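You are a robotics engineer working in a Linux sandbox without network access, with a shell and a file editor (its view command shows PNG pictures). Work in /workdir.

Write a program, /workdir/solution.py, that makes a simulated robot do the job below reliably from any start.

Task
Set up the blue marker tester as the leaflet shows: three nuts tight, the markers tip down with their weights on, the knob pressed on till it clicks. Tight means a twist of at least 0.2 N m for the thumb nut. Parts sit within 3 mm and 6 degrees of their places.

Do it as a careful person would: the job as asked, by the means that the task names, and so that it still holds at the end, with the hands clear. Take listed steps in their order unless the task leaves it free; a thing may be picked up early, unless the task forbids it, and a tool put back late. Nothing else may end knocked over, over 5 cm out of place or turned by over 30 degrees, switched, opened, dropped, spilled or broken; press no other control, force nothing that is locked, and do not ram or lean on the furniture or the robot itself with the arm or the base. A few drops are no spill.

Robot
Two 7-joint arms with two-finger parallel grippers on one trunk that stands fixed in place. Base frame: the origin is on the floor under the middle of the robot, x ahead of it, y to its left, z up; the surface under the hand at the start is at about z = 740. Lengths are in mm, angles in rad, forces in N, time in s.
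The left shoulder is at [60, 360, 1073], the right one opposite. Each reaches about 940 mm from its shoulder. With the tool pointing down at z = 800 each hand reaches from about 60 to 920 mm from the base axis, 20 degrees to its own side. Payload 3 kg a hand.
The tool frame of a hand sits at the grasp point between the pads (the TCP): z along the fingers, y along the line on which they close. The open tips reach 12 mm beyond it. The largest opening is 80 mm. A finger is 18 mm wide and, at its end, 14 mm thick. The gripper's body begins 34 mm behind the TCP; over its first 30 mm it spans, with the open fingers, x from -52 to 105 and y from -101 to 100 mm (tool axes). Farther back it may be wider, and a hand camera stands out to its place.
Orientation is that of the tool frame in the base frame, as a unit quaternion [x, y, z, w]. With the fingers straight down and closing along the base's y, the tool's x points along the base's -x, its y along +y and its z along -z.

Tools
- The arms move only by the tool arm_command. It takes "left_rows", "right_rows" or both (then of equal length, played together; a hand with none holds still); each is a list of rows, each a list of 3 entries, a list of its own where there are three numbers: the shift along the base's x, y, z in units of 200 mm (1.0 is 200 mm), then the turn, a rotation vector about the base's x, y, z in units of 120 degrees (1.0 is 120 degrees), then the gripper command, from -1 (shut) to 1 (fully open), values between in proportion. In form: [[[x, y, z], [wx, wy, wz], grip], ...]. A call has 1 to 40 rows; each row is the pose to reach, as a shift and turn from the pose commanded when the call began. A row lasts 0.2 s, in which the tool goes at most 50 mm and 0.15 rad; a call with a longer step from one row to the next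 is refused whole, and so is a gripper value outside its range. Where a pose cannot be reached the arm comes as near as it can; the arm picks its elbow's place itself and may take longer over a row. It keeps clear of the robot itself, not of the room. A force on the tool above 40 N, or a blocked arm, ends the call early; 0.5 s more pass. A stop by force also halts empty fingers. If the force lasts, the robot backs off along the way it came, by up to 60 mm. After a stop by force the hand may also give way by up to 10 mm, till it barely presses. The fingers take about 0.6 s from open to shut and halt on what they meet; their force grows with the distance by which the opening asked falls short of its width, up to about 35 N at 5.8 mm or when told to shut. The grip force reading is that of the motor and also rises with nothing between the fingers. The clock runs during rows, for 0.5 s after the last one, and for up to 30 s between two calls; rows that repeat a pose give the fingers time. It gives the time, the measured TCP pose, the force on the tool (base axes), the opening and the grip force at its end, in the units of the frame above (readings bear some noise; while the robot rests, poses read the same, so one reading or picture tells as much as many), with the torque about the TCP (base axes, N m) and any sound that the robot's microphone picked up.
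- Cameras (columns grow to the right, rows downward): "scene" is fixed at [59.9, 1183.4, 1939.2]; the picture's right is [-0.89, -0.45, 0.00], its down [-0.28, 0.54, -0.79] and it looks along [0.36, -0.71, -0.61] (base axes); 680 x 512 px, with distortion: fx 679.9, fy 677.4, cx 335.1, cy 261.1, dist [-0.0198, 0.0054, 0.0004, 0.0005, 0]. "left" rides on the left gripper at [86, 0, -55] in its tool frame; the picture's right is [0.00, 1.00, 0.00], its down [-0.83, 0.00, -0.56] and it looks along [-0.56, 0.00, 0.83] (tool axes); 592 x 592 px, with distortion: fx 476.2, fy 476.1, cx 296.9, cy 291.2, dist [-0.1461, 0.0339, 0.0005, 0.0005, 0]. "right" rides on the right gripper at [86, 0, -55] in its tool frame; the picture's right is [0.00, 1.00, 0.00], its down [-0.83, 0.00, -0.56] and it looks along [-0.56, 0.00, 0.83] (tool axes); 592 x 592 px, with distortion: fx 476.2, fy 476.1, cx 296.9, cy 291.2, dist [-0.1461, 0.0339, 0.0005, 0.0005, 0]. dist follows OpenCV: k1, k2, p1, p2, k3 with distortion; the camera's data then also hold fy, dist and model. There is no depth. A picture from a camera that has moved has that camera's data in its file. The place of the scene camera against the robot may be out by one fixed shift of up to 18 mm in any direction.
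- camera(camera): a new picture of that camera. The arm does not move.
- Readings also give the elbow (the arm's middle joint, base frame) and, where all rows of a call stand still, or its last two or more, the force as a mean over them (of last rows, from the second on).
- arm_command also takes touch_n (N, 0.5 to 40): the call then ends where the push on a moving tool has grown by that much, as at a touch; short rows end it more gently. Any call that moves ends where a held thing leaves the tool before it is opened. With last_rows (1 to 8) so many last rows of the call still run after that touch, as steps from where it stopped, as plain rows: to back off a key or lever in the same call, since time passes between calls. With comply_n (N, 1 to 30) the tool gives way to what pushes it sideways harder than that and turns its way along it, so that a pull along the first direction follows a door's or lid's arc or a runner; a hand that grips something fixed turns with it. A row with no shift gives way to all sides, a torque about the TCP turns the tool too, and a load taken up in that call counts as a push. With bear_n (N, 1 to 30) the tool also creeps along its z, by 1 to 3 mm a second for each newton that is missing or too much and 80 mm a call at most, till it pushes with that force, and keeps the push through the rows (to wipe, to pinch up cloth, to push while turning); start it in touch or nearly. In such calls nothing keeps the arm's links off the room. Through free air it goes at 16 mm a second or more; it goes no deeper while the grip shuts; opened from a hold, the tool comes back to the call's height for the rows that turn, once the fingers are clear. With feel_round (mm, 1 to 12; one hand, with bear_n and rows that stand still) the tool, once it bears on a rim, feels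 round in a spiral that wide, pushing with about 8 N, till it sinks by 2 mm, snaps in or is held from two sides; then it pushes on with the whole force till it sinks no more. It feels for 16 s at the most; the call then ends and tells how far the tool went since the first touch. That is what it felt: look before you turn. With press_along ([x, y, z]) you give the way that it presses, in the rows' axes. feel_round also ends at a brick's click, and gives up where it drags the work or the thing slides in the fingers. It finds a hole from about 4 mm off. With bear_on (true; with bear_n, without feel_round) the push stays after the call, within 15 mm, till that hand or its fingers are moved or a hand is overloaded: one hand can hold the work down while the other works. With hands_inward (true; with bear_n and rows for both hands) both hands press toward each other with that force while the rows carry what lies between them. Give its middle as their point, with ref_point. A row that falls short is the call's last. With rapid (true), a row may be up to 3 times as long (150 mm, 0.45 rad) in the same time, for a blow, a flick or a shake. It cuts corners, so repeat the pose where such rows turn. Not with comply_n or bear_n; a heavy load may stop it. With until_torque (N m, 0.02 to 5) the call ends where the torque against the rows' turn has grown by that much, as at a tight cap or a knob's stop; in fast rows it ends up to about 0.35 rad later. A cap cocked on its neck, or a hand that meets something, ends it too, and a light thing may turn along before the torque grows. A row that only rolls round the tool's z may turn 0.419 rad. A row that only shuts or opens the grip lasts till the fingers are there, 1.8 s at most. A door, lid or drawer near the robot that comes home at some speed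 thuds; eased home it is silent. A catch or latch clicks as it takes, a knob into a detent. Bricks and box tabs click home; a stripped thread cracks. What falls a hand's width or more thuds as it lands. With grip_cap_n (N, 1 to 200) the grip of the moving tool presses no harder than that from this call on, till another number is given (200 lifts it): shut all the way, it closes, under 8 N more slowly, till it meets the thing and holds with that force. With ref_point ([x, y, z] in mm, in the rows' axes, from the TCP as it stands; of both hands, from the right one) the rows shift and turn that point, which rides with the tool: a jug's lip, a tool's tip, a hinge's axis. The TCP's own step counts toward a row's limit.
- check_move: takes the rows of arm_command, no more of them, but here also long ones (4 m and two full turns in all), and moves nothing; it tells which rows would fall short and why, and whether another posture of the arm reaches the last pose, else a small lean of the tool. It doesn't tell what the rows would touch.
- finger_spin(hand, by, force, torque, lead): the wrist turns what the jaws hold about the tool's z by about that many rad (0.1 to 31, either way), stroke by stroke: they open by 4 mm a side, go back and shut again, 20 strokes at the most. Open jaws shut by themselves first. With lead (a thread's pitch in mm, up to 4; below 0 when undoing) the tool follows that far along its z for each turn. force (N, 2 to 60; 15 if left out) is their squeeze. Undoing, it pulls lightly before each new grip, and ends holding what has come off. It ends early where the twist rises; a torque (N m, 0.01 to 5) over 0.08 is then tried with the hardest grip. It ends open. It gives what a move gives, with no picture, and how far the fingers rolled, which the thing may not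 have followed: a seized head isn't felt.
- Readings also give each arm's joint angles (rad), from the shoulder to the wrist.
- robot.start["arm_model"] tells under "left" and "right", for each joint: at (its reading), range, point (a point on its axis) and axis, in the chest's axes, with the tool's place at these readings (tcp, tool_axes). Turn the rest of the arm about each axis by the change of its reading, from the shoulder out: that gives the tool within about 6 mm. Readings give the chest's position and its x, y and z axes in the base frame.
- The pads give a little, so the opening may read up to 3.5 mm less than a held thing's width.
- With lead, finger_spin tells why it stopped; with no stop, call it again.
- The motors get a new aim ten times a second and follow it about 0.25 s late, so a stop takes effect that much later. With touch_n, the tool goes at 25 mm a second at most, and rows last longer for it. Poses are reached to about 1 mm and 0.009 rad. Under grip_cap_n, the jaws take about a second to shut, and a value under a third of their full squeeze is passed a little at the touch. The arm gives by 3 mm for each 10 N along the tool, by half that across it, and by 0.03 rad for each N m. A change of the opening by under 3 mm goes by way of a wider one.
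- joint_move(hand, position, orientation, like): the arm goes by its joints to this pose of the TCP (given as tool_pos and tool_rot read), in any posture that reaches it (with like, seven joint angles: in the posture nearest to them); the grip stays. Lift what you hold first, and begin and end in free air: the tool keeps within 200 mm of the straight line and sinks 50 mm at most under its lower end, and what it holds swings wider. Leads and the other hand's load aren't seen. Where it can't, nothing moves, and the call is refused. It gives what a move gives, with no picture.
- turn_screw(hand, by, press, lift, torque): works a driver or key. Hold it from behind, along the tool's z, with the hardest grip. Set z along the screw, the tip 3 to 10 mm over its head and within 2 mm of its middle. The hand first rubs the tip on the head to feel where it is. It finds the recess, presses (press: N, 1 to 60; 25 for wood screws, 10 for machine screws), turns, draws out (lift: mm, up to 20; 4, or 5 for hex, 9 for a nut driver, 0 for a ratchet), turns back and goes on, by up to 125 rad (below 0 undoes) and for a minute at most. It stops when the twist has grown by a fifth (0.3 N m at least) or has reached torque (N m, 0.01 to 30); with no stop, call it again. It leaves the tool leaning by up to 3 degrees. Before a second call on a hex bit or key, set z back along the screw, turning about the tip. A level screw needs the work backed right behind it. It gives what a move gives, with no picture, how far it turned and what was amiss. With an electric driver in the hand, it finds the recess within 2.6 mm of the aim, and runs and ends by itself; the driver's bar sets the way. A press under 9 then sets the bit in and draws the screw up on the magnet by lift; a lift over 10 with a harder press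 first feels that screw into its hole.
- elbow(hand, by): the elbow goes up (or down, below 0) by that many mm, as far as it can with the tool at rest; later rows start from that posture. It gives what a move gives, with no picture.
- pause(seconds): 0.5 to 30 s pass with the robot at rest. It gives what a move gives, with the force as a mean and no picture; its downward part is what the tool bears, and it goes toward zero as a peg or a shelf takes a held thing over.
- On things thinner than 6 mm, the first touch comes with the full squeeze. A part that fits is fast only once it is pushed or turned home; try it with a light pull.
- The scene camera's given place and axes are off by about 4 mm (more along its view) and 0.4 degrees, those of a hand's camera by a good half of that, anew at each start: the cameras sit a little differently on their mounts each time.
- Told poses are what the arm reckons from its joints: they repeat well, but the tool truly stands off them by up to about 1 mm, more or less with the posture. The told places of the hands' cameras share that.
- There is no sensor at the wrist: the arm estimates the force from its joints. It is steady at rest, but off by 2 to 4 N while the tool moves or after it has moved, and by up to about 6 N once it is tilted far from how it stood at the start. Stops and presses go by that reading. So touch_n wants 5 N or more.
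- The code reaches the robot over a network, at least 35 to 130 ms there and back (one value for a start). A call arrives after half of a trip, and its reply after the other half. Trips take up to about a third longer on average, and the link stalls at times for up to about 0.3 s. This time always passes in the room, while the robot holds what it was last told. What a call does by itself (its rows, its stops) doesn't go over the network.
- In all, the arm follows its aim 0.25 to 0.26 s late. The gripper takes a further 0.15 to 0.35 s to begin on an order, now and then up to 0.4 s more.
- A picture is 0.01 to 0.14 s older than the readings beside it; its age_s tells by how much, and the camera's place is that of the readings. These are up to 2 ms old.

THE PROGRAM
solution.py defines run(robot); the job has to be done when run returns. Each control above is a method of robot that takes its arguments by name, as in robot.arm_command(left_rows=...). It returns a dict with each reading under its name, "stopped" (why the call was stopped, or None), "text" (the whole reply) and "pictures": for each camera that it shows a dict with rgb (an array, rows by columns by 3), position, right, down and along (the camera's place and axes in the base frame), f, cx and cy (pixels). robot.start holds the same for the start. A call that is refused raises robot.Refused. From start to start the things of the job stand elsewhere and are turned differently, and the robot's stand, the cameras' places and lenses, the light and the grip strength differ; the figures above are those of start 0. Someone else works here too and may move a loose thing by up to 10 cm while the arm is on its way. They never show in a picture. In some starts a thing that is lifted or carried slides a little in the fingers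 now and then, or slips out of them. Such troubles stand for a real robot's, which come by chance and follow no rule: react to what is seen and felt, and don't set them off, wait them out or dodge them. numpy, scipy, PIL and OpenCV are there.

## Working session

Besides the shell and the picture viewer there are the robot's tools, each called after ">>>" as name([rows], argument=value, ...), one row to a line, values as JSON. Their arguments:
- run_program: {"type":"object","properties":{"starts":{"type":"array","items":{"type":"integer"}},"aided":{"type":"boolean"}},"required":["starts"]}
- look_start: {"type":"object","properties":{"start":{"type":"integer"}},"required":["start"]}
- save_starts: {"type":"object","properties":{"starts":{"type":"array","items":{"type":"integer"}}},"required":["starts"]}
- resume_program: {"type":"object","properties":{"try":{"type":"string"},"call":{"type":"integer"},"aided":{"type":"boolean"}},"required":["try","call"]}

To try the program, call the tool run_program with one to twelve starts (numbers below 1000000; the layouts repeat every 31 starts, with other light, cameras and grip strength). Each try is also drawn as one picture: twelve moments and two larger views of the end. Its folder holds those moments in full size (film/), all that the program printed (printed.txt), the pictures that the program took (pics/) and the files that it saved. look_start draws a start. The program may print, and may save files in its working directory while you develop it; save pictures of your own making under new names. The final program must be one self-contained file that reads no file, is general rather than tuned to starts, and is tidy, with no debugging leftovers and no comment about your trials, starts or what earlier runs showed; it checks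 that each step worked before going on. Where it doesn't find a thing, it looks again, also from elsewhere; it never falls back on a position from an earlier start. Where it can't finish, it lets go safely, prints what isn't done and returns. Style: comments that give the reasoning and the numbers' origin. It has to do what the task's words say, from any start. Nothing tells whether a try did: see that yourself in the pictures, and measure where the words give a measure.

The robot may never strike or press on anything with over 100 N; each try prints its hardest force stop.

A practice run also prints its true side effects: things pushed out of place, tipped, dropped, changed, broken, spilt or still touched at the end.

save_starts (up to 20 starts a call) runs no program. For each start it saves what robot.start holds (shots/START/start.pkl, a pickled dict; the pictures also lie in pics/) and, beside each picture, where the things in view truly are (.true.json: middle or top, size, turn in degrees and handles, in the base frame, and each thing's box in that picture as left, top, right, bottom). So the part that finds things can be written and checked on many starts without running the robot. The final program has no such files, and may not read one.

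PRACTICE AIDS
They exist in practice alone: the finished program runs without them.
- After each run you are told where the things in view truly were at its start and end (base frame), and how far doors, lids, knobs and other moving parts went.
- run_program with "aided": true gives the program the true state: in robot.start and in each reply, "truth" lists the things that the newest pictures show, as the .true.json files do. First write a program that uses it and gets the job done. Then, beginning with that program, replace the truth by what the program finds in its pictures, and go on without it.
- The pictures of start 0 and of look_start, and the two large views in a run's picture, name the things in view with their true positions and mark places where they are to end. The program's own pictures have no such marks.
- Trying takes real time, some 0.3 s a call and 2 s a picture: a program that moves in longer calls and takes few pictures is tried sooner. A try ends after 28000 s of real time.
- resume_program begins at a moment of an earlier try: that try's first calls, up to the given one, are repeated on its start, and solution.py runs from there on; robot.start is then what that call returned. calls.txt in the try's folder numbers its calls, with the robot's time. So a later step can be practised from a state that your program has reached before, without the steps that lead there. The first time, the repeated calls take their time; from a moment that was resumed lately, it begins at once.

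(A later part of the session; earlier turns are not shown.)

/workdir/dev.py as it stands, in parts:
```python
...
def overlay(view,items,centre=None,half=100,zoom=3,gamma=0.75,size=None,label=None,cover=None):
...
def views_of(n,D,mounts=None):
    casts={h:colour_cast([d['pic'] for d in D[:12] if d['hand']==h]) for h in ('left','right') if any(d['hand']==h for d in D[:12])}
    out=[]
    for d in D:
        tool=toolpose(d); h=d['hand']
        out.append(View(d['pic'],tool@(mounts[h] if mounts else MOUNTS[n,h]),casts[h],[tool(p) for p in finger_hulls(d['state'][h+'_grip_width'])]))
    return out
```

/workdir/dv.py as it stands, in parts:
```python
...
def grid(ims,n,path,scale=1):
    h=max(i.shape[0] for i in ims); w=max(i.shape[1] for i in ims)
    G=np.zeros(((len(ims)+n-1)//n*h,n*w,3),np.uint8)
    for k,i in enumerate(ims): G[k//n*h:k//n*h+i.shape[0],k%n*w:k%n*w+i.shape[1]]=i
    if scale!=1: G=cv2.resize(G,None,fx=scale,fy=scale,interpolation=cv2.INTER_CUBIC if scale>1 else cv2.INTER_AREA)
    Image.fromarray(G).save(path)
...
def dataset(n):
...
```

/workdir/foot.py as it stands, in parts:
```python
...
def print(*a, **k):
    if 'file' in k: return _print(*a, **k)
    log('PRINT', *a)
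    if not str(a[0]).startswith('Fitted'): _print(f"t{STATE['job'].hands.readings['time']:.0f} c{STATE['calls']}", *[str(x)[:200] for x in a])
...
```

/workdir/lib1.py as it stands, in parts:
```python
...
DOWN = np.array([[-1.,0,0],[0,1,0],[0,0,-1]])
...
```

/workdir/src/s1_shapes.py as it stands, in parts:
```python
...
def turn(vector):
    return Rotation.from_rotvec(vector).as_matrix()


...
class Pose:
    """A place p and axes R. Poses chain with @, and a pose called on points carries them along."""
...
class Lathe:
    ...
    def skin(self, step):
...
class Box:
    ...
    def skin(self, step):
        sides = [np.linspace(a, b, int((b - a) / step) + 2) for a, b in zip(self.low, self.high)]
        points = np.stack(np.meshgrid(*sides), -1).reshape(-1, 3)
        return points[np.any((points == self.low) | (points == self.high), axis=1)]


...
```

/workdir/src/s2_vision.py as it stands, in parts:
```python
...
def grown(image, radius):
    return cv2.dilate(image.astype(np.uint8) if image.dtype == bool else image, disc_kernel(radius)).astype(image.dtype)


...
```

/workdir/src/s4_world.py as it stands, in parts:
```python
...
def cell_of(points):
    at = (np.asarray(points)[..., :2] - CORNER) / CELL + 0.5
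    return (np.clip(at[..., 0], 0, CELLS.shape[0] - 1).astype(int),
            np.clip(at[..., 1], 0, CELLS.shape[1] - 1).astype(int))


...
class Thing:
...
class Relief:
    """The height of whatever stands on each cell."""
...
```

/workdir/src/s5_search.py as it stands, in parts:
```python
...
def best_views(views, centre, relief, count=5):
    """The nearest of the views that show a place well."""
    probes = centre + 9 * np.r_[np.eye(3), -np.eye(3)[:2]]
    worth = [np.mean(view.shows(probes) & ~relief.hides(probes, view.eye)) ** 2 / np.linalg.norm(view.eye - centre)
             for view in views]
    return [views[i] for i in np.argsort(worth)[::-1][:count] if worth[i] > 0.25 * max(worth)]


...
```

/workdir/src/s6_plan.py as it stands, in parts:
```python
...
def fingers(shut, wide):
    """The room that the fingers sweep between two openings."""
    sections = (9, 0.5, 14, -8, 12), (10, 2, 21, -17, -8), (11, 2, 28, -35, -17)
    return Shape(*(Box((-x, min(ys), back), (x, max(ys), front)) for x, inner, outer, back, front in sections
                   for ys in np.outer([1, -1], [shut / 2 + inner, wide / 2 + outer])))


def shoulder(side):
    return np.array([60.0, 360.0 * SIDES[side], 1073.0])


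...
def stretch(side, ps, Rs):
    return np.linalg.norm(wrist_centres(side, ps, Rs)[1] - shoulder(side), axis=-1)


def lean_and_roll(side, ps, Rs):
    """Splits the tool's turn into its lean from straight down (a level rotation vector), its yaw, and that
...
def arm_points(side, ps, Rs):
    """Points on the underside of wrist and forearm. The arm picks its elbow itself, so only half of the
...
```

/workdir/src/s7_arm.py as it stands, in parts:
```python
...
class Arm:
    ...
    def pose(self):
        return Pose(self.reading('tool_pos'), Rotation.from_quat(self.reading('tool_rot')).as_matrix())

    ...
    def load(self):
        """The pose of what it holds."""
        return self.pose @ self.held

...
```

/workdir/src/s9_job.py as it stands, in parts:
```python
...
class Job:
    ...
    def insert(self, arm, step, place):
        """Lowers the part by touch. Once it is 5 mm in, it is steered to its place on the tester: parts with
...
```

```bash
cd /workdir && cat src/s5_search.py; cat /tmp/h.py; cat dev.py
```

```text
# ---------------------------------------------------------------- finding small parts

CHANCE = 0.33  # how well an edge of a wrong guess matches a cluttered picture


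def sphere_of_axes(step=15):
    axes = []
    for tilt in np.radians(np.arange(0, 181, step)):
        for a in np.linspace(0, 2 * np.pi, max(1, round(360 / step * np.sin(tilt))), endpoint=False):
            axes.append([np.sin(tilt) * np.cos(a), np.sin(tilt) * np.sin(a), np.cos(tilt)])
    return np.array(axes)


AXES = sphere_of_axes()
# A long part stands or lies about level, and its heading has to be tried more finely.
LONG_AXES = np.array([UP, *(axis for axis in sphere_of_axes(4.5) if abs(axis[2]) < 0.1)])


def underside(kind, axes):
    """How far a turned part reaches below its middle when its axis points these ways."""
    r, h = kind.shape.bodies[0].outline.T
    up = np.asarray(axes)[..., 2:]
    return np.max(r * np.sqrt(np.maximum(1 - up ** 2, 0)) - h * up, axis=-1)


def explained(view, things, relief):
    """The pixels at which the edges of things that are already known lie."""
    mask = np.zeros(view.usable.shape, np.uint8)
    for thing in things:
        points, ways = thing.kind.shape.edges(thing.pose, view.eye)
        shown = view.shows(points) & ~relief.hides(points, view.eye)
        ends = view.project(points[shown, None] + ways[shown, None] * thing.kind.shape.step * [[-0.6], [0.6]])
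        cv2.polylines(mask, list(ends.round().astype(np.int32)), False, 1)
    return grown(mask > 0, 2.3)


def busy_spots(views, things, relief, zone, wanted):
    """Places in the zone round which the views agree on edges that no known thing accounts for."""
    floor = cv2.morphologyEx(relief.heights, cv2.MORPH_OPEN, disc_kernel(8))
    points = raised(CELLS[zone], floor[zone] + 12)
    total, count = np.zeros((2,) + zone.shape, np.float32)
    for view in views:
        strays = cv2.GaussianBlur(view.crests[0] ** 3 * ~explained(view, things, relief), (0, 0), 1.2)
        uv = view.project(points)
        shown = view.pixel(view.usable, uv)
        shown[shown] = ~relief.hides(points[shown], view.eye)
        total[zone] += shown * np.minimum(view.pixel(strays, uv), 0.3)
        count[zone] += shown
    kernel = disc_kernel(8).astype(np.float32)
    busy = cv2.GaussianBlur(cv2.filter2D(total, -1, kernel) / (cv2.filter2D(count, -1, kernel) + kernel.sum() / 2), (0, 0), 1.5)
    rows, cols = np.nonzero((busy == grown(busy, 6)) & (busy > 0.015) & zone)
    peaks = CELLS[rows, cols][np.argsort(-busy[rows, cols])]
    # A long part gives several peaks, none of them at its middle.
    middles = [pose.p[:2] for kind in (PILLAR, MARKER) if kind in wanted for pose in
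               footprint_matches(kind, busy * zone, 0 * busy, range(0, 180, 10), lying=True, count=18)]
    spots = []
    for xy in [*middles, *peaks]:
        spot = np.r_[xy, floor[cell_of(xy)] + 12]
        if np.mean(relief.at(spot + 12 * AXES) > spot[2]) < 0.4 and all(np.linalg.norm(spot - other) > 10 for other in spots):
            spots.append(spot)
    return spots[:len(wanted) + 14 + len(middles) // 3]


def best_views(views, centre, relief, count=5):
    """The nearest of the views that show a place well."""
    probes = centre + 9 * np.r_[np.eye(3), -np.eye(3)[:2]]
    worth = [np.mean(view.shows(probes) & ~relief.hides(probes, view.eye)) ** 2 / np.linalg.norm(view.eye - centre)
             for view in views]
    return [views[i] for i in np.argsort(worth)[::-1][:count] if worth[i] > 0.25 * max(worth)]


class Site:
    """What the views show round one place, made ready for trying parts on it."""

    def __init__(self, views, centre, things, relief, reach):
        self.centre, self.relief = np.array(centre, float), relief
        self.views = [view.closer(self.centre, reach) for view in best_views(views, self.centre, relief)]
        near = [thing for thing in things if np.linalg.norm(thing.pose.p - centre) < thing.kind.size + reach + 50]
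        self.taken = [explained(view, near, relief) for view in self.views]
        self.ridges = [self.ridge_stack(view, taken) for view, taken in zip(self.views, self.taken)]
        self.solid, self.props = cv2.erode(relief.heights, disc_kernel(1)), grown(relief.heights, 2)
        self.bearing = cv2.morphologyEx(self.props, cv2.MORPH_CLOSE, np.ones((13, 13), np.uint8))
        heights = relief.at(self.centre + 13 * AXES)
        self.floors = np.unique(np.round(np.percentile(heights[heights < heights.min() + 22], [5, 95])))

    @staticmethod
    def ridge_stack(view, taken):
        """Per edge direction and pixel: what an edge there adds to a guess."""
        clear, angle = view.crests
        stack = []
        for way in range(WAYS):
            fitting = clear * np.clip((np.cos(2 * (angle - way * np.pi / WAYS)) - 0.4) / 0.45, 0, 1)
            near = np.maximum(grown(fitting, 1), 0.7 * grown(fitting, 2.3)) - CHANCE
            stack.append(np.where(taken, np.minimum(near, 0.1), near) * view.usable)
        return np.array(stack, np.float32)

    def tone_share(self, tone, pose=None, kind=None):
        """The share of a part's pixels (or of those round the centre) that have the tone."""
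        points = self.centre + 6 * AXES if pose is None else pose(0.8 * kind.shape.skin(4))
        hits = [view.pixel(view.tone(tone), view.project(points))[view.shows(points) & ~self.relief.hides(points, view.eye)]
                for view in self.views]
        return np.concatenate(hits + [[False]]).mean()

    def guesses(self, kind, reach, count=6):
        """The best poses on a grid of places and axes, each resting on a floor that there is here."""
        axes = LONG_AXES if kind.size > 30 else AXES
        steps = np.arange(-reach, reach + 0.1, 1.5)
        shifts = np.array(list(itertools.product(steps, steps, self.floors - self.floors[0])))
        centres = raised(np.tile(self.centre[:2], (len(axes), 1)), self.floors[0] + underside(kind, axes))
        edges, counted = kind.shape.aspects
        scores = np.zeros((len(axes), len(shifts)), np.float32)
        for view, ridges in zip(self.views, self.ridges):
            sight = unit(view.eye - centres)
            cosine = np.clip((sight * axes).sum(1), -1, 1)
            across = unit(sight - cosine[:, None] * axes)
            frames = np.stack([across, np.cross(axes, across), axes], 1)
            aspect = np.round(np.degrees(np.arccos(cosine)) / 10).astype(int)
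            points, ways = edges[aspect, :, :3] @ frames + centres[:, None], edges[aspect, :, 3:] @ frames
            uv = view.project(points)
            way = way_index(view.normals(points, ways, uv))
            shown = counted[aspect] & ~self.relief.hides(points, view.eye)
            size = ridges.shape[1]
            at = way * size ** 2 + uv.round().astype(int) @ [1, size]
            moves = (view.project(self.centre + shifts) - view.project(self.centre)).round().astype(int) @ [1, size]
            for i in range(len(axes)):
                scores[i] += ridges.take(at[i, shown[i], None] + moves, mode='clip').sum(0)
        poses, best = [], scores.max(1)
        while len(poses) < count and best.max() > -np.inf:
            i = np.argmax(best)
            poses.append(Pose(centres[i] + shifts[np.argmax(scores[i])], swing(UP, axes[i])))
            best[axes @ axes[i] > np.cos(np.radians(25))] = -np.inf
        return poses

    def merit(self, kind, pose):
        """By how many mm of edge per view a pose matches better than chance."""
        total = 0.0
        for view, taken in zip(self.views, self.taken):
            points, uv, normals = view.outline(kind.shape, pose, self.relief)
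            if len(points):
                gap, clear = view.nearest_edges(uv, normals, 2)
                match = clear * np.exp(-(gap / 1.5) ** 2) - CHANCE
                total += np.where(view.pixel(taken, uv), np.minimum(match, 0.1), match).sum()
        return total * kind.shape.step / max(len(self.views), 1)

    def variants(self, kind, guess):
        """The fit of a guess, and the same standing or lying flat on the nearest floor if it comes near that."""
        pose = fit(kind.shape, guess, self.views, [2, 2, 0.7, 8, 8, 8], (3, 2, 2, 1.5), self.relief)[0]
        yield pose
        flat = 90 * round(pose.tilt / 90)
        if abs(pose.tilt - flat) < 24:
            axis = unit(pose.axis * ([1, 1, 0] if flat == 90 else UP))
            middles = self.floors + underside(kind, axis)
            pose = Pose(pose.p, swing(UP, axis)).at_height(middles[np.argmin(np.abs(middles - pose.p[2]))])
            yield fit(kind.shape, pose, self.views, [2, 2, 0, 0, 0, 8], (4, 3, 2, 1.5), self.relief)[0]

    def worth(self, kind, pose):
        """The merit of a pose, less what speaks against it: being inside things, or resting on nothing."""
        points = pose(kind.shape.skin(4))
        sunk = np.mean(self.solid[cell_of(points)] > points[:, 2] + 3)
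        if abs(pose.tilt - 90 * round(pose.tilt / 90)) > 0.1:
            propped = np.any(self.props[cell_of(points)] > np.maximum(points[:, 2], self.floors[0] + 5) - 3)
            doubt = 8 if propped else 25
        else:
            doubt = 0 if self.bearing[cell_of(pose.p)] > points[:, 2].min() - 3 else 50
        return self.merit(kind, pose) - 400 * sunk - doubt

    def identify(self, kind, reach, expected=None):
        """The best pose of a part of this kind here, and its worth, to which the right colour adds up to 40.
        A pose that points as the expected one does is favoured."""
        guesses = self.guesses(kind, reach) + [expected] * (expected is not None)
        found = [(self.worth(kind, pose), pose) for guess in guesses for pose in self.variants(kind, guess)]
        worth, pose = max(found, key=lambda entry: entry[0] + 25 * (
            expected is not None and degrees_between(entry[1].axis, expected.axis) < 15))
        return worth + 80 * (min(self.tone_share(kind.tone, pose, kind), 0.7) - 0.2), pose


SURE, LIKELY = 55, 20  # worths at which a part is taken at once, and for want of a better one


def haunted(ghosts, kind, pose):
    return any(ghost.kind is kind and np.linalg.norm(ghost.pose.p - pose.p) < 12 for ghost in ghosts)


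def find_parts(views, known, ground, wanted, ghosts):
    """Looks for a part of each kind in the list. Those that are sure go first, since what they explain
    brings their neighbours out. ghosts: places where a closer look has found nothing; they come last."""
    zone = ~grown(ground > TABLE, 5)
    wanted, found, tried = list(wanted), [], {}
    while wanted:
        things = known + found
        relief = Relief(ground, things)
        offers = []
        for spot in busy_spots(views, things, relief, zone, wanted):
            key = tuple(spot), sum(np.linalg.norm(thing.pose.p - spot) < 55 for thing in found)
            if key not in tried:
                site = Site(views, spot, things, relief, 22 + max(kind.size for kind in wanted))
                tried[key] = [(*site.identify(kind, 12), kind) for kind in dict.fromkeys(wanted)
                              if site.views and site.tone_share(kind.tone) > 0.1]
            offers += [(min(worth, LIKELY + 1) if haunted(ghosts, kind, pose) else worth, pose, kind)
                       for worth, pose, kind in tried[key]]
        fresh = []
        for worth, pose, kind in sorted(offers, key=lambda offer: -offer[0]):
            gaps = [np.linalg.norm(thing.pose.p - pose.p) for thing in found + fresh]
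            if kind in wanted and min(gaps, default=99) > 17 and worth > (SURE if fresh else LIKELY):
                fresh.append(Thing(kind, pose))
                wanted.remove(kind)
        if not fresh:
            break
        found += fresh
    return found


def colour_shares(views, pose, relief):
    """How much of the band at a marker's upper end has each colour."""
    points = pose(np.outer(np.arange(38, 63, 3), UP))
    shares = {tone: np.concatenate([view.pixel(view.tone(tone), view.project(points))[
        view.shows(points) & ~relief.hides(points, view.eye)] for view in best_views(views, points[4], relief)] + [[False]]).mean()
        for tone in ('red', 'blue')}
    return {**shares, 'black': 1 - max(shares.values())}
import sys; sys.path.insert(0,'/workdir')
from dev import *
W=pickle.load(open('/workdir/worlds.pkl','rb'))
def world(n):
    sc=Scene(); sc.things=[Thing(globals()[k.upper()],Pose(p,R),c) for k,p,R,c in W[n][0]]; sc.ground=W[n][1]; sc.tester=sc.things[0]; sc.tester.fitted=True
    if n==18:
        t=[t for t in sc.things if t.kind is WEIGHT and t.pose.tilt>80][0]; t.pose=Pose([539,-134,754])
    if n==0: sc.things.append(Thing(MARKER,Pose([819,166,820]),'red'))
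    return sc
def one(n):
    sc=world(n); s=[f'{n}:']; t0=time.time(); steps=leaflet()
    def way(t):
        f=sc.next_aside(t)
        if not f: s.append(f'[X {t.kind.name} {t.pose.p.round()} T{t.pose.tilt:.0f}]'); return False
        o,p=f; pose=p.target
        axis=unit(pose.axis*[1,1,0]) if pose.tilt>45 else UP
        o.pose=Pose(pose.p,swing(pose.axis,axis)@pose.R).at_height(TABLE+(underside(o.kind,axis) if o.kind.turned else -o.kind.bottom)); o.moves+=1
        s.append(f'R{o.kind.name}:{p.side[0]}{p.grasp.pitch}/{p.price:.0f}'); return True
    for t in sc.urgent(steps):
        m=t.moves
        for _ in range(10):
            if t.moves==m and not way(t): break
    s.append(f'|{time.time()-t0:.0f}s|')
    for st in steps:
        for _ in range(14):
            t,p=sc.choose(st)
            if p or not way(t): break
        if p and p.price>9: s.append(f'{st.kind.name}:{p.side[0]}{p.grasp.pitch}/{p.price:.0f}')
        if not p: s.append(f'FAIL {st.title}')
        t.pose=sc.goal(st)
        if st.kind is NUT:
            side,start,deg=plan_strokes(sc.room(t),t.pose); s.append(f'({side and side[0]}{deg:.0f}/{start and 180-start.tilt:.0f})')
        t.fitted=True
    print(*s,f'{time.time()-t0:.0f}s',flush=True)
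if __name__=='__main__':
    for k in MOVABLE: grasps(k)
    from multiprocessing import Pool
    cv2.setNumThreads(1)
    Pool(2).map(one,list(map(int,sys.argv[1:])) or range(31),1)
import glob,pickle,time,sys
from dv import *
for _f in sorted(glob.glob('/workdir/src/s*.py')): exec(compile(open(_f).read(),_f,'exec'))
np.set_printoptions(precision=2,suppress=True,linewidth=200)
def told(p): 
    U,_,V=np.linalg.svd(np.array([p['right'],p['down'],p['along']]).T); return Pose(p['position'],U@V)
def toolpose(d): return Pose(d['state'][d['hand']+'_tool_pos'],Rot.from_quat(d['state'][d['hand']+'_tool_rot']).as_matrix())
def overlay(view,items,centre=None,half=100,zoom=3,gamma=0.75,size=None,label=None,cover=None):
    im=view.rgb
    if centre is None: c=np.array([296,296]); half=296
    else: c=np.clip(view.project(centre),-200,800).round().astype(int)
    if size: zoom=size/(2*half)
    M=np.array([[zoom,0,(half-c[0]+.5)*zoom-.5],[0,zoom,(half-c[1]+.5)*zoom-.5]],float); n=int(round(2*half*zoom))
    o=cv2.warpAffine(im,M,(n,n),flags=cv2.INTER_CUBIC); o=(255*(o/max(np.percentile(o,99.5),60)).clip(0,1)**gamma).astype(np.uint8).copy()
    for k,(shape,pose) in enumerate(items):
        _,uv,_=view.outline(shape,pose,cover)
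        for q in uv@M[:,:2].T+M[:,2]: cv2.circle(o,(int(q[0]*16),int(q[1]*16)),14,[(255,0,255),(255,255,0),(0,255,255)][k%3],-1,cv2.LINE_AA,4)
    if label: cv2.putText(o,label,(3,14),0,0.45,(255,255,255))
    return o
def tpose(t):
    return Pose(t['centre'],about_z(t['yaw']))
MOUNTS={k:Pose(*v) for k,v in pickle.load(open('/workdir/mounts0.pkl','rb')).items()}
def views_of(n,D,mounts=None):
    casts={h:colour_cast([d['pic'] for d in D[:12] if d['hand']==h]) for h in ('left','right') if any(d['hand']==h for d in D[:12])}
    out=[]
    for d in D:
        tool=toolpose(d); h=d['hand']
        out.append(View(d['pic'],tool@(mounts[h] if mounts else MOUNTS[n,h]),casts[h],[tool(p) for p in finger_hulls(d['state'][h+'_grip_width'])]))
    return out
```

```bash
cd /workdir && cat dv.py | head -70; cat tab.py; ls v | head -50; ls shots/3 shots/3/pics
```

```text
import numpy as np, cv2, pickle, glob, json
from PIL import Image
def proj(p,X):
    X=np.asarray(X,float); d=X-np.array(p['position'])
    z=d@np.array(p['along']); x=d@np.array(p['right'])/z; y=d@np.array(p['down'])/z
    k1,k2,p1,p2,k3=p['dist']; r2=x*x+y*y; f=1+k1*r2+k2*r2*r2+k3*r2**3
    xd=x*f+2*p1*x*y+p2*(r2+2*x*x); yd=y*f+p1*(r2+2*y*y)+2*p2*x*y
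    return np.stack([p['f']*xd+p['cx'],p['fy']*yd+p['cy']],-1)
def ortho(p,z,x0,x1,y0,y1,s=1.0):
    xs=np.arange(x1,x0,-s); ys=np.arange(y1,y0,-s)
    X=np.stack(np.broadcast_arrays(xs[:,None],ys[None,:],z),-1)
    uv=proj(p,X).astype(np.float32)
    d=X-np.array(p['position']); c=(d@np.array(p['along']))/np.linalg.norm(d,axis=-1)
    uv[c<0.7]=-10
    return cv2.remap(p['rgb'],uv[...,0],uv[...,1],cv2.INTER_LINEAR),uv
def grid(ims,n,path,scale=1):
    h=max(i.shape[0] for i in ims); w=max(i.shape[1] for i in ims)
    G=np.zeros(((len(ims)+n-1)//n*h,n*w,3),np.uint8)
    for k,i in enumerate(ims): G[k//n*h:k//n*h+i.shape[0],k%n*w:k%n*w+i.shape[1]]=i
    if scale!=1: G=cv2.resize(G,None,fx=scale,fy=scale,interpolation=cv2.INTER_CUBIC if scale>1 else cv2.INTER_AREA)
    Image.fromarray(G).save(path)
def loadpic(path):
    p=json.load(open(path.replace('.png','.json'))); p['rgb']=np.array(Image.open(path).convert('RGB'))
    for k in ('position','right','down','along','dist'): p[k]=np.array(p[k],float)
    return p
from scipy.spatial.transform import Rotation as Rot
def rect(p,o,u,v,ur,vr,s=0.25,gr=10,gain=1.0):
    us=np.arange(ur[0],ur[1],s); vs=np.arange(vr[0],vr[1],s)
    X=np.array(o,float)+us[None,:,None]*np.array(u,float)+vs[:,None,None]*np.array(v,float)
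    uv=proj(p,X).astype(np.float32)
    im=cv2.remap(p['rgb'],uv[...,0],uv[...,1],cv2.INTER_CUBIC)
    im=np.clip(im*gain,0,255).astype(np.uint8)
    if gr:
        for a in np.arange(np.ceil(ur[0]/gr)*gr,ur[1],gr):
            c=int(round((a-ur[0])/s)); im[::4,min(c,im.shape[1]-1)]=(255,255,0); cv2.putText(im,f'{a:.0f}',(c+1,10),0,0.35,(255,255,255))
        for a in np.arange(np.ceil(vr[0]/gr)*gr,vr[1],gr):
            c=int(round((a-vr[0])/s)); im[min(c,im.shape[0]-1),::4]=(255,255,0); cv2.putText(im,f'{a:.0f}',(0,c-1),0,0.35,(255,255,255))
    return im
def ray(p,uv):
    K=np.array([[p['f'],0,p['cx']],[0,p['fy'],p['cy']],[0,0,1]])
    n=cv2.undistortPointsIter(np.array([[uv]],float),K,np.array(p['dist'],float),None,None,(3,30,1e-9))[0,0]
    d=n[0]*np.array(p['right'])+n[1]*np.array(p['down'])+np.array(p['along']); return d/np.linalg.norm(d)
def tri(obs):
    A=np.zeros((3,3));b=np.zeros(3)
    for p,uv in obs:
        d=ray(p,uv);M=np.eye(3)-np.outer(d,d);A+=M;b+=M@np.array(p['position'])
    return np.linalg.solve(A,b)
def dataset(n):
    D=pickle.load(open(glob.glob(f'/workdir/runs/01[234]_start{n}/data.pkl')[0],'rb'))
    th={}
    for d in D:
        for t in d['truth'] or []: th[(t['name'],)+tuple(t['centre'])]=t
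    th=list(th.values())
    pil=min((t['centre'] for t in th if t['name']=='pillar'),key=lambda c:c[1])
    T=np.array([round((pil[0]-20)/50)*50,round((pil[1]-210-10)/50)*50+10,780.])
    return D,th,T
import json,sys,pickle
for i in range(31):
    th={}
    for c in ['scene','left','right']:
        for t in json.load(open(f'shots/{i}/pics/000_{c}.true.json'))['things']:
            th[(t['name'],tuple(t['centre']))]=t
    s=pickle.load(open(f'shots/{i}/start.pkl','rb'))
    short={'thrust ring':'ring','test disc':'disc','pillar':'pil','bridge bar':'bar','guide bush':'bush','test marker':'mk','load weight':'wt','thumb nut':'nut'}
    out=[]
    for k in sorted(th):
        t=th[k]; c=t['centre']
        e=f"{short.get(t['name'],t['name'])}({c[0]:.0f},{c[1]:.0f},{c[2]:.0f}"
        if t['name'] in('bridge bar','pillar'): e+=f" y{t['yaw']:.0f}"
        if t['tilt']>2: e+=f" T{t['tilt']}"
        out.append(e+')')
    print(i,' '.join(out))
a.png
b.png
l003.png
l006.png
l008.png
l010.png
l012.png
l014.png
l017.png
m.png
m2.png
m3.png
s0_left.png
s0_right.png
s0_scene.png
shots/3:
pics
start.pkl

shots/3/pics:
000_left.json
000_left.png
000_left.true.json
000_right.json
000_right.png
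000_right.true.json
000_scene.json
000_scene.png
000_scene.true.json
```

```bash
cd /workdir && cat > /tmp/show.py <<'EOF'
import sys; sys.path.insert(0,'/workdir')
from dev import *
cases=[(3,635,219),(4,939,262),(6,578,157),(7,795,38),(10,502,-317),(12,845,75),(14,601,-163),(15,803,70),(16,570,-179),(19,847,-22),(21,800,-213),(22,859,58),(24,510,160),(25,897,80),(25,863,-303),(29,888,103)]
ims=[]
for n,x,y in cases:
    D,th,T=dataset(n)
    V=views_of(n,D[:12])
    c=np.array([x,y,752.])
    W=pickle.load(open('/workdir/worlds.pkl','rb'))[n]
    rel=Relief(W[1],[Thing(globals()[k.upper()],Pose(p,R)) for k,p,R,cc in W[0] if np.linalg.norm(p-c)>25])
    v=best_views(V,c,rel)[0]
    ims.append(overlay(v,[],c,half=90,size=330,label=f'{n} {x},{y}'))
grid(ims,4,'v/a.png')
EOF
OMP_NUM_THREADS=1 python /tmp/show.py
```

```text
(no output)
```

View /workdir/v/a.png

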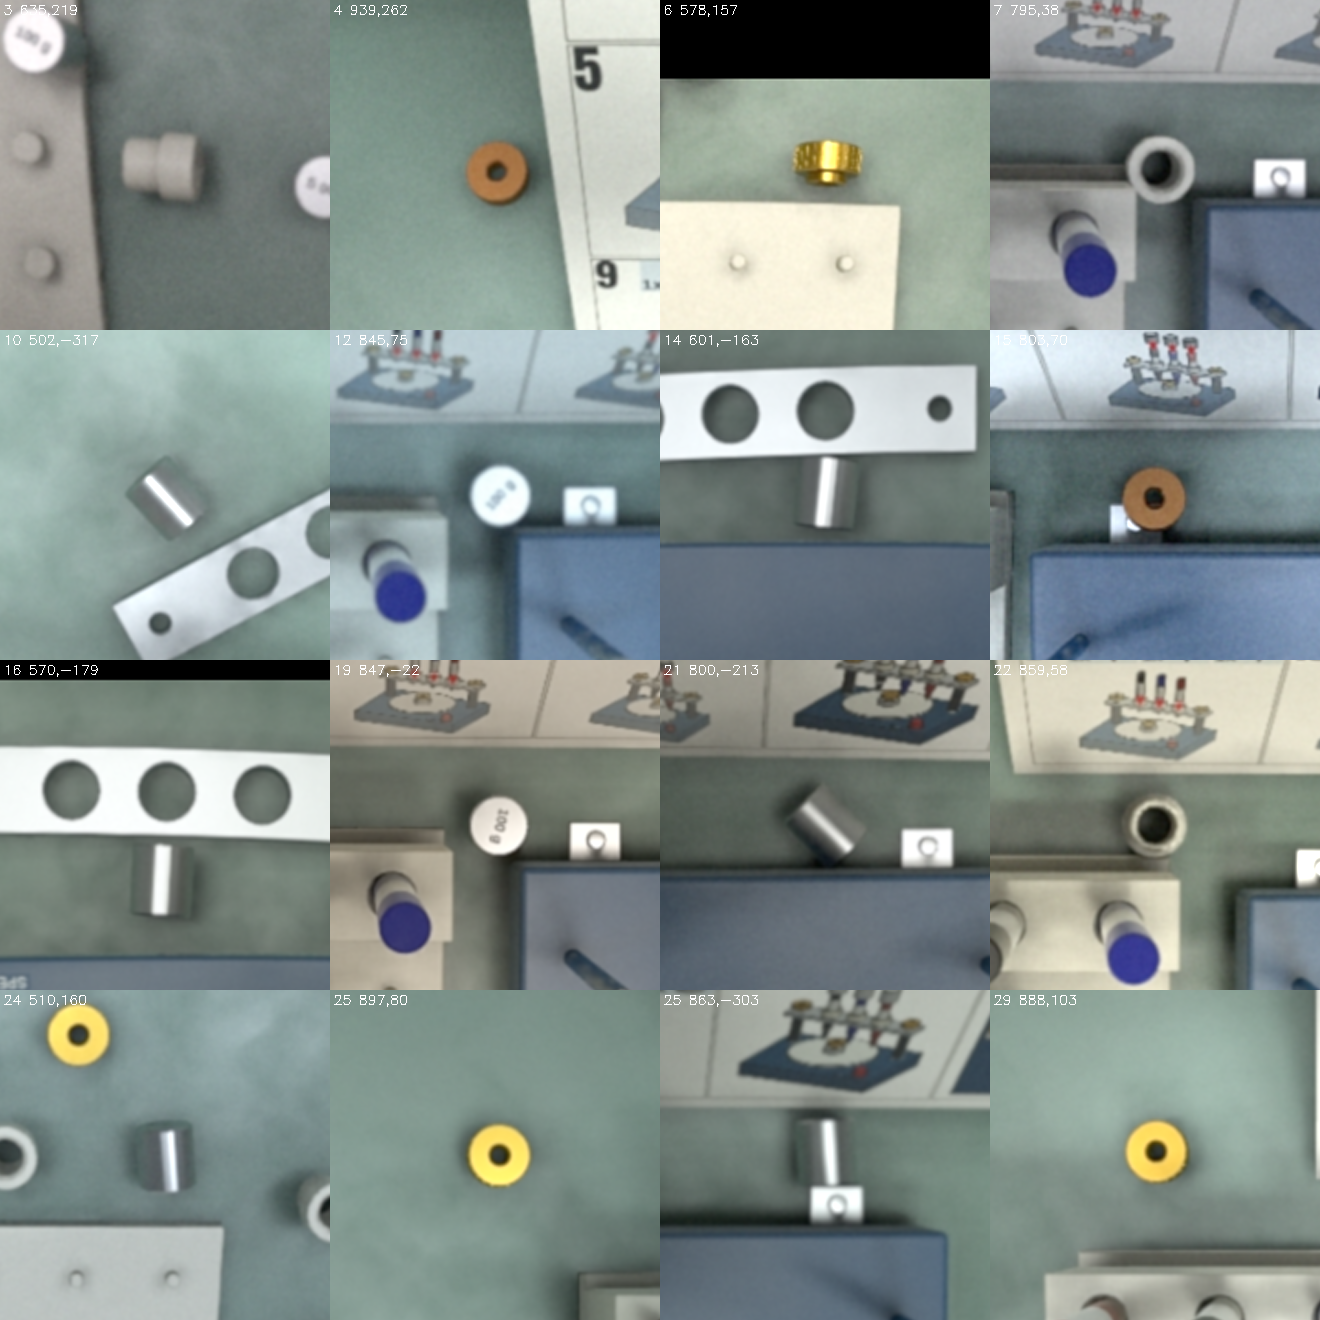

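```bash
cd /workdir && cat /tmp/top.txt | head -20; cat > /tmp/bf.py <<'EOF'
import sys; sys.path.insert(0,'/workdir'); sys.path.insert(0,'/tmp')
from dev import *
W=pickle.load(open('/workdir/worlds.pkl','rb'))
cases=[(4,939,262),(7,795,38),(12,845,75),(14,601,-163),(15,803,70),(19,847,-22),(21,800,-213),(22,859,58),(25,897,80),(25,863,-303),(29,888,103)]
def one(case):
    n,x,y=case
    things=[Thing(globals()[k.upper()],Pose(p,R),c) for k,p,R,c in W[n][0]]
    t=min(things,key=lambda t:np.hypot(t.pose.p[0]-x,t.pose.p[1]-y)); kind=t.kind
    rel=Relief(W[n][1],[o for o in things if o.kind in (TESTER,BOARD)])
    # signed distance-like clearance by layers
    radii=[0,1,1.5,2,3,4]
    lay=np.stack([grown(rel.heights,r) for r in radii],-1)
    rng=np.random.default_rng(0)
    low,high=kind.zone; axis=np.outer(np.arange(low+0.25,high,0.5),UP)
    out=[]
    for side in SIDES:
      for rollmax in (0,20):
        N=400000
        pitch=rng.uniform(-np.pi,np.pi,N) if t.pose.tilt>20 else rng.uniform(-1,1,N)
        a=rng.uniform(0,2*np.pi,N); roll=rng.uniform(-1,1,N)*np.radians(rollmax)
        R=turn(np.outer(a,UP))@turn(np.outer(roll,[1,0,0]))@turn(np.outer(pitch,[0,1,0]))@DOWN
        # contact point on the axis, and where on the pad it lies
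        h=rng.uniform(low+2,high-2,N); px=rng.uniform(-7,7,N); pz=rng.uniform(-5,8,N)
        p=np.outer(h,UP)-R[:,:,0]*px[:,None]-R[:,:,2]*pz[:,None]
        ps=t.pose(p); Rs=t.pose.R@R
        sp=stretch(side,ps,Rs); rl=np.abs(lean_and_roll(side,ps,Rs)[2])
        ok=(Rs[:,2,2]<-0.55)&(sp<718)&(rl<np.radians(155))
        idx=np.flatnonzero(ok)
        F=fingers(kind.width,kind.width+7+26*np.sin(np.radians(rollmax))/2).skin(4.6); H=HAND.skin(12)
        best=[]
        for b in np.array_split(idx,len(idx)//2000+1):
            if not len(b): continue
            for pts,ev in ((F,13),(H,23),(F,3),(H,5)):
                cl=pts[::ev]@Rs[b].transpose(0,2,1)+ps[b,None]
                b=b[(rel.heights[cell_of(cl)]-cl[...,2]).max(1)<-0.5] if len(b) else b
            b=b[:60]
            if not len(b): continue
            cl=np.concatenate([np.concatenate([F,H])@Rs[b].transpose(0,2,1)+ps[b,None],arm_points(side,ps[b],Rs[b])],1)
            s=(lay[cell_of(cl)]-cl[...,2:]).max(1)
            for i,ss in zip(b,s):
                k=(ss<-1).sum()
                if k: best.append((k,-sp[i],i))
        best.sort(reverse=True)
        if best:
            k,_,i=best[0]
            out.append(f'   {side} roll<{rollmax}: n={len(best)} clear={2*radii[k-1]}mm span={sp[i]:.0f} lean={np.degrees(np.arccos(-Rs[i,2,2])):.0f} pitch={np.degrees(pitch[i]):.0f} roll={np.degrees(roll[i]):.0f} yaw={np.degrees(lean_and_roll(side,ps[i],Rs[i])[1]):.0f} j7={np.degrees(rl[i]):.0f} h={h[i]:.0f} pad=({px[i]:.0f},{pz[i]:.0f}) tcp={ps[i]}')
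    print(n,kind.name,t.pose.p,f'T{t.pose.tilt:.0f}','tester',things[0].pose.p[:2],'\n'+'\n'.join(out),flush=True)
if __name__=='__main__':
    from multiprocessing import Pool
    cv2.setNumThreads(1)
    Pool(2).map(one,cases,1)
EOF
time OMP_NUM_THREADS=1 python /tmp/bf.py
```

```text
top - 21:33:56 up  3:37,  0 users,  load average: 0.01, 0.02, 0.12
Tasks: 82 total, 1 running, 81 sleep, 0 d-sleep, 0 stopped, 0 zombie
%Cpu(s):  0.0 us,  2.4 sy,  0.0 ni, 97.6 id,  0.0 wa,  0.0 hi,  0.0 si,  0.0 st 
MiB Mem :   3984.7 total,   3704.9 free,    345.9 used,    115.8 buff/cache     
MiB Swap:      0.0 total,      0.0 free,      0.0 used.   3638.8 avail Mem 

  PID USER      PR  NI    VIRT    RES    SHR S  %CPU  %MEM     TIME+ COMMAND
  440 root      20   0   38276  21292   5548 S   5.0   0.5   0:55.07 python3.13
    1 root      10 -10   65460  13292   9916 S   0.0   0.3   0:39.08 process_a+
    2 root      20   0       0      0      0 S   0.0   0.0   0:00.00 kthreadd
    3 root      20   0       0      0      0 S   0.0   0.0   0:00.00 pool_work+
    4 root       0 -20       0      0      0 I   0.0   0.0   0:00.00 kworker/R+
    5 root       0 -20       0      0      0 I   0.0   0.0   0:00.00 kworker/R+
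    6 root       0 -20       0      0      0 I   0.0   0.0   0:00.00 kworker/R+
    7 root       0 -20       0      0      0 I   0.0   0.0   0:00.00 kworker/R+
4 ring [938.57 262.2  745.  ] T180 tester [700.1    9.96] 

7 bush [794.52  37.53 755.  ] T0 tester [700.22 -89.48] 
   left roll<0: n=27 clear=0mm span=702 lean=7 pitch=-7 roll=-0 yaw=-13 j7=55 h=13 pad=(6,6) tcp=[799.79  36.27 774.96]
   left roll<20: n=6 clear=3.0mm span=712 lean=5 pitch=-4 roll=-4 yaw=-12 j7=57 h=12 pad=(6,6) tcp=[800.45  36.73 773.83]
12 weight [844.94  75.24 754.  ] T0 tester [749.35 -39.73] 

14 weight [ 600.65 -163.18  753.  ] T90 tester [ 699.6  -190.08] 
   left roll<0: n=521 clear=8mm span=585 lean=54 pitch=144 roll=0 yaw=-183 j7=94 h=-8 pad=(-3,7) tcp=[ 589.51 -161.11  759.28]
   left roll<20: n=520 clear=8mm span=582 lean=50 pitch=140 roll=-4 yaw=-189 j7=100 h=-11 pad=(-0,8) tcp=[ 583.96 -160.65  758.21]
   right roll<0: n=842 clear=8mm span=418 lean=49 pitch=139 roll=0 yaw=171 j7=106 h=-11 pad=(-6,8) tcp=[ 587.51 -162.34  762.3 ]
   right roll<20: n=810 clear=8mm span=419 lean=50 pitch=140 roll=7 yaw=181 j7=115 h=-12 pad=(-3,7) tcp=[ 585.12 -161.82  759.7 ]
15 ring [802.6   70.34 748.32] T13 tester [700.4   10.08] 
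   left roll<0: n=2 clear=0mm span=713 lean=7 pitch=8 roll=-0 yaw=-10 j7=57 h=3 pad=(4,7) tcp=[805.78  68.82 758.12]
   left roll<20: n=1 clear=0mm span=718 lean=9 pitch=9 roll=6 yaw=8 j7=74 h=3 pad=(-0,7) tcp=[801.16  69.12 757.95]
19 weight [847.13 -21.63 754.  ] T0 tester [ 749.73 -139.56] 

21 weight [ 799.59 -213.01  753.  ] T90 tester [ 699.2  -190.82] 

22 bush [858.7   58.06 754.9 ] T180 tester [749.65 -89.24] 

25 nut [897.11  79.57 747.5 ] T0 tester [ 750.22 -239.6 ] 

25 weight [ 863.45 -302.59  753.  ] T90 tester [ 750.22 -239.6 ] 
   right roll<0: n=26 clear=4mm span=690 lean=10 pitch=-100 roll=-0 yaw=2 j7=47 h=-11 pad=(7,8) tcp=[ 857.55 -302.51  761.74]
   right roll<20: n=17 clear=4mm span=690 lean=11 pitch=-100 roll=4 yaw=-2 j7=51 h=-5 pad=(1,8) tcp=[ 858.04 -302.3   760.89]
29 nut [888.09 102.68 747.5 ] T0 tester [ 749.88 -139.05] 
   left roll<0: n=5 clear=3.0mm span=716 lean=25 pitch=-25 roll=0 yaw=-0 j7=62 h=5 pad=(-6,6) tcp=[880.01 102.69 755.72]
real	0m9.491s
user	0m16.408s
sys	0m1.307s
```

```bash
cd /workdir && cat > /tmp/maps.py <<'EOF'
import sys; sys.path.insert(0,'/workdir')
from dev import *
W=pickle.load(open('/workdir/worlds.pkl','rb'))
def draw(things,ground,label='',x0=420,x1=1020,y0=-520,y1=480,s=0.66):
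    h=Relief(ground,things).heights-TABLE
    im=cv2.applyColorMap(np.clip(np.sqrt(h/160)*255,0,255).astype(np.uint8),cv2.COLORMAP_TURBO)[...,::-1].copy(); im[h<0.5]=40
    for side in SIDES:
        d=np.linalg.norm(CELLS-shoulder(side)[:2],axis=-1); im[np.abs(d-798)<1.2]=(160,160,160)
    a,b=cell_of([x0,y0]),cell_of([x1,y1])
    im=cv2.resize(im[a[0]:b[0],a[1]:b[1]][::-1,::-1],None,fx=2*s,fy=2*s,interpolation=cv2.INTER_NEAREST).copy()
    cv2.putText(im,label,(3,16),0,0.6,(255,255,255),2); return im
if __name__=='__main__':
    grid([draw([Thing(globals()[k.upper()],Pose(p,R),c) for k,p,R,c in W[n][0]],W[n][1],str(n)) for n in map(int,sys.argv[1:])],2,'v/a.png')
EOF
OMP_NUM_THREADS=1 python /tmp/maps.py 4 25 12 22 21 7
```

```text
(no output)
```

View /workdir/v/a.png

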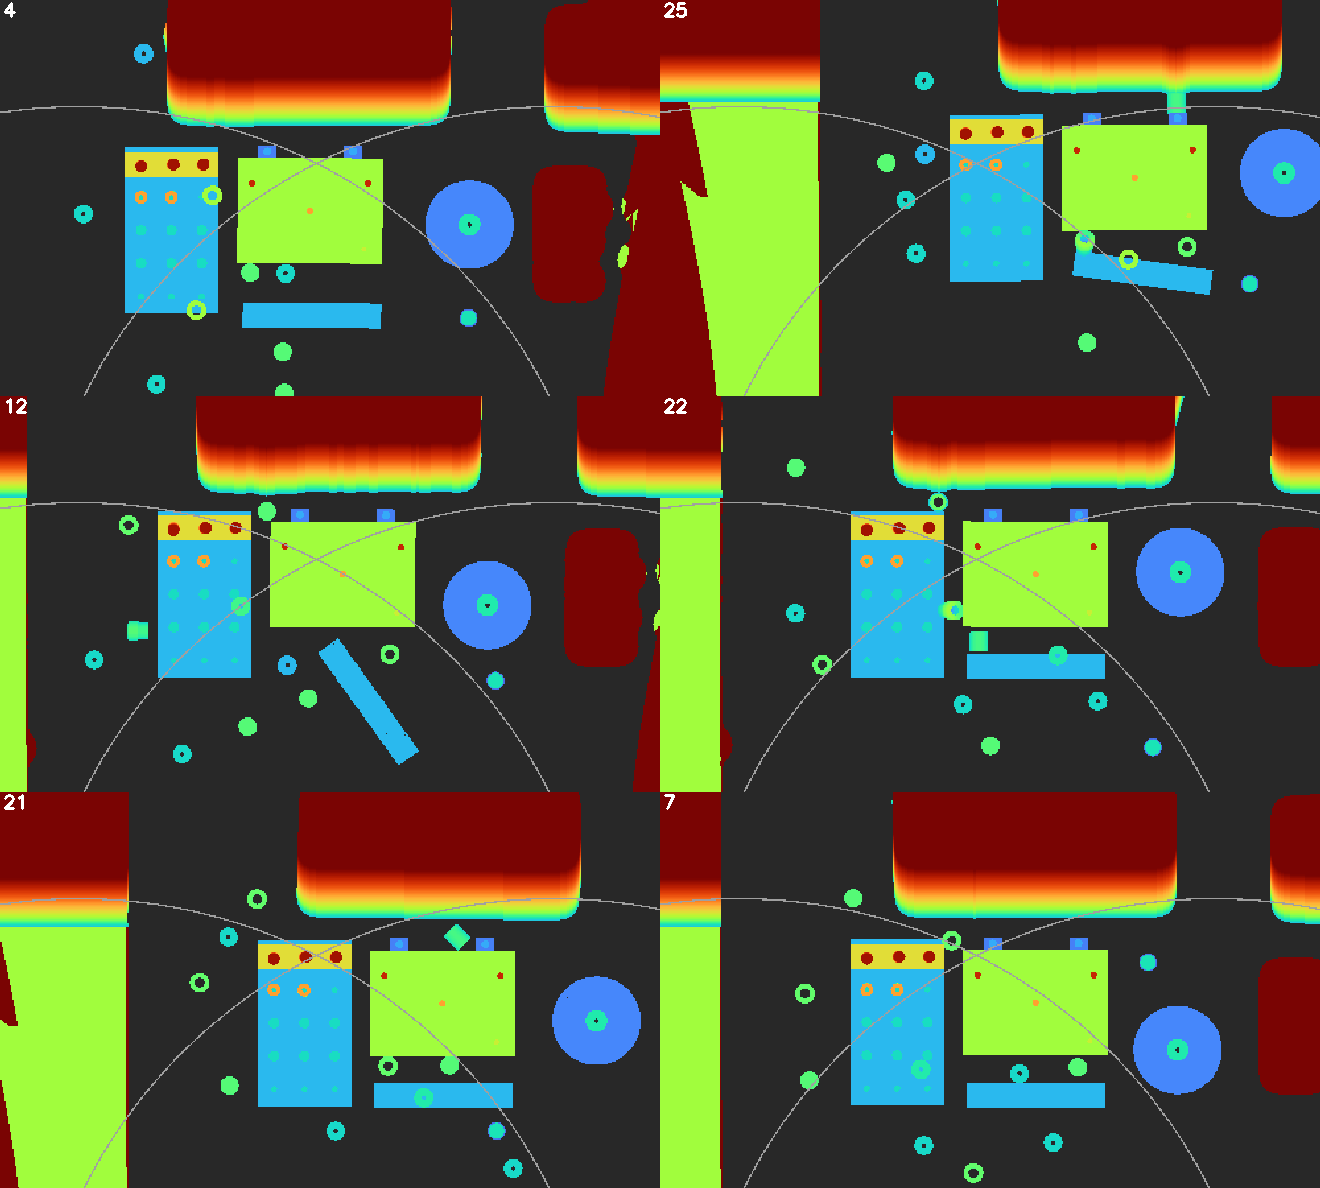

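```bash
cd /workdir && ls runs/021_start2 runs/022_start2 && cat solution.py | tail -50 && cat runs/022_start2/printed.txt | cut -c1-330 | tail -40
```

```text
runs/021_start2:
calls.txt
film
film.png
log.txt
pics
printed.txt
shots.pkl
solution.py

runs/022_start2:
calls.txt
film
film.png
pics
printed.txt
solution.py
    def say(s,tag):
        r=s.last;h=s.h
        extra=[l for l in r['text'].split('\n') if not l.startswith(('left_','right_','chest','time','right joints','left joints','truth','stopped in','stops so'))]
        print(f"{tag}: t{r['time']} p{r[h+'_tool_pos']} F{r[h+'_contact_force']} T{r[h+'_torque']} w{r[h+'_grip_width']} g{r[h+'_finger_force']} stop={(r['stopped'] or '')[:100]} {extra or ''}")
    def move(s,p=None,R=None,w=None,step=45,rstep=0.14,hold=0,tag=None,**k):
        if p is None: p=s.p
        if R is None: R=s.R
        if w is not None: s.w=w
        d=np.array(p,float)-s.p; rv=Rot.from_matrix(R@s.R.T).as_rotvec()
        n=int(max(1,np.ceil(np.linalg.norm(d)/step),np.ceil(np.linalg.norm(rv)/rstep)))
        rows=[[list(map(float,d*i/n/200)),list(map(float,rv*i/n/np.radians(120))),s.w/40-1] for i in range(1,n+1)]
        rows+=[rows[-1]]*hold
        s.last=s.r.arm_command(**{s.h+'_rows':rows},**k)
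        s.p,s.R=np.array(p,float),R
        if s.last['stopped'] or 'bear_n' in k or 'out of reach' in s.last['text']:
            s.p,s.R=s.pose(); tag=tag or 'STOP'
        if tag: s.say(tag)
        return s.last
    def up(s,dz,**k): return s.move(s.p+[0,0,dz],**k)
    def z(s,z,**k): return s.move([s.p[0],s.p[1],z],**k)
    def snap(s,tag):
        r=s.r.camera(camera=s.h)
        SHOTS.append(dict(tag=tag,hand=s.h,pic=r['pictures'][s.h],truth=r.get('truth'),state={k:v for k,v in s.last.items() if k not in('pictures','truth')}))
        pickle.dump(SHOTS,open('shots.pkl','wb'))
        return r
    def truth(s,name):
        print('   truth',[(t['name'],t['centre'],t['tilt'],t['yaw']) for t in SHOTS[-1]['truth'] if name in t['name']])
    def pick(s,p,R,w0,tag,hi=920):
        s.z(max(hi,s.p[2])); s.move([p[0],p[1],hi],R,w=w0); s.z(p[2]+60); s.snap(tag+'_pre'); s.z(p[2],step=20,hold=1)
        s.move(w=0,tag=tag+' grip'); s.z(hi,step=30); s.snap(tag+'_held')
def run(robot):
    a=Arm(robot,'right'); p0,R0=a.pose(); a.w=36.4
    yaw=lambda: np.degrees(np.arctan2(-a.pose()[1][1,0],-a.pose()[1][0,0]))
    def nut():
        r=robot.camera(camera='right'); return [(t['centre'][2],t['yaw']) for t in r['truth'] if 'nut' in t['name'] and t['centre'][2]>800]
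    print('start',yaw(),nut())
    def spin(**k):
        t=a.last['time']; r=robot.finger_spin(hand='right',lead=1.25,**k); a.last=r; a.p,a.R=a.pose(); a.w=r['right_grip_width']
        print(k,f"{r['time']-t:.1f}s yaw {yaw():.0f} z{a.p[2]} w{a.w}",[l for l in r['text'].split('\n') if l.startswith(('fingers','strokes','stopped:','heard'))],nut())
        a.move(p0,R0,w=36.4,rstep=0.14)
        return r
    for i in range(7):
        if spin(by=0.6)['stopped']: break
    for th in (0.1,0.15,0.2): spin(by=0.6,torque=th)
    def mean(): return np.mean([robot.pause(seconds=0.5)['right_torque'][2] for _ in range(6)]).round(2)
    for k in range(2):
        a.move(w=0); b=mean(); a.move(R=Rz(-40)@a.R,rstep=0.1); print('own',b,mean(),a.last['right_finger_force'],a.last['right_grip_width'],nut())
        a.move(w=36.4); a.move(p0,R0)
    for th in (0.25,0.3,0.4,0.6): spin(by=0.6,torque=th)
    a.move(p0-[0,0,2.5]);a.move(w=0); b=mean(); a.move(R=Rz(-40)@a.R,rstep=0.1); print('own low',b,mean(),a.last['right_finger_force'],a.last['right_grip_width'],nut())
start 143.02107781407375 [(818.0, -38.0)]
{'by': 0.6} 6.2s yaw 109 z825.2 w39.4 ['fingers rolled: 0.593', 'strokes: 1'] [(818.0, -72.0)]
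{'by': 0.6} 6.0s yaw 109 z824.8 w39.4 ['fingers rolled: 0.593', 'strokes: 1'] [(818.0, -107.0)]
{'by': 0.6} 6.0s yaw 108 z825.0 w40.6 ['fingers rolled: 0.593', 'strokes: 1'] [(817.0, -142.0)]
{'by': 0.6} 19.7s yaw 130 z825.3 w40.3 ['fingers rolled: 0.367', 'strokes: 3', 'stopped: it turns too hard, or the strokes slip, at about 0.47 N m'] [(817.0, -158.0)]
{'by': 0.6, 'torque': 0.1} 13.0s yaw 130 z824.9 w41.5 ['fingers rolled: 0.017', 'strokes: 2', 'stopped: the twist at the wrist rose to the torque asked for'] [(817.0, -158.0)]
{'by': 0.6, 'torque': 0.15} 13.1s yaw 129 z825.1 w41.5 ['fingers rolled: 0.035', 'strokes: 2', 'stopped: the twist at the wrist rose to the torque asked for'] [(817.0, -159.0)]
{'by': 0.6, 'torque': 0.2} 13.4s yaw 110 z824.9 w41.5 ['fingers rolled: 0.593', 'strokes: 2'] [(817.0, -159.0)]
own -0.27 -0.16 23.0 26.1 [(817.0, -159.0)]
own -0.05 -0.11 23.1 26.1 [(817.0, -159.0)]
{'by': 0.6, 'torque': 0.25} 6.6s yaw 109 z825.7 w41.5 ['fingers rolled: 0.593', 'strokes: 1'] [(817.0, -159.0)]
{'by': 0.6, 'torque': 0.3} 6.7s yaw 109 z825.1 w41.5 ['fingers rolled: 0.593', 'strokes: 1'] [(817.0, -159.0)]
{'by': 0.6, 'torque': 0.4} 6.6s yaw 109 z825.4 w41.5 ['fingers rolled: 0.593', 'strokes: 1'] [(817.0, -159.0)]
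{'by': 0.6, 'torque': 0.6} 6.5s yaw 108 z825.2 w41.5 ['fingers rolled: 0.593', 'strokes: 1'] [(817.0, -159.0)]
own low -0.13 -0.18 23.2 26.4 [(817.0, -159.0)]
```

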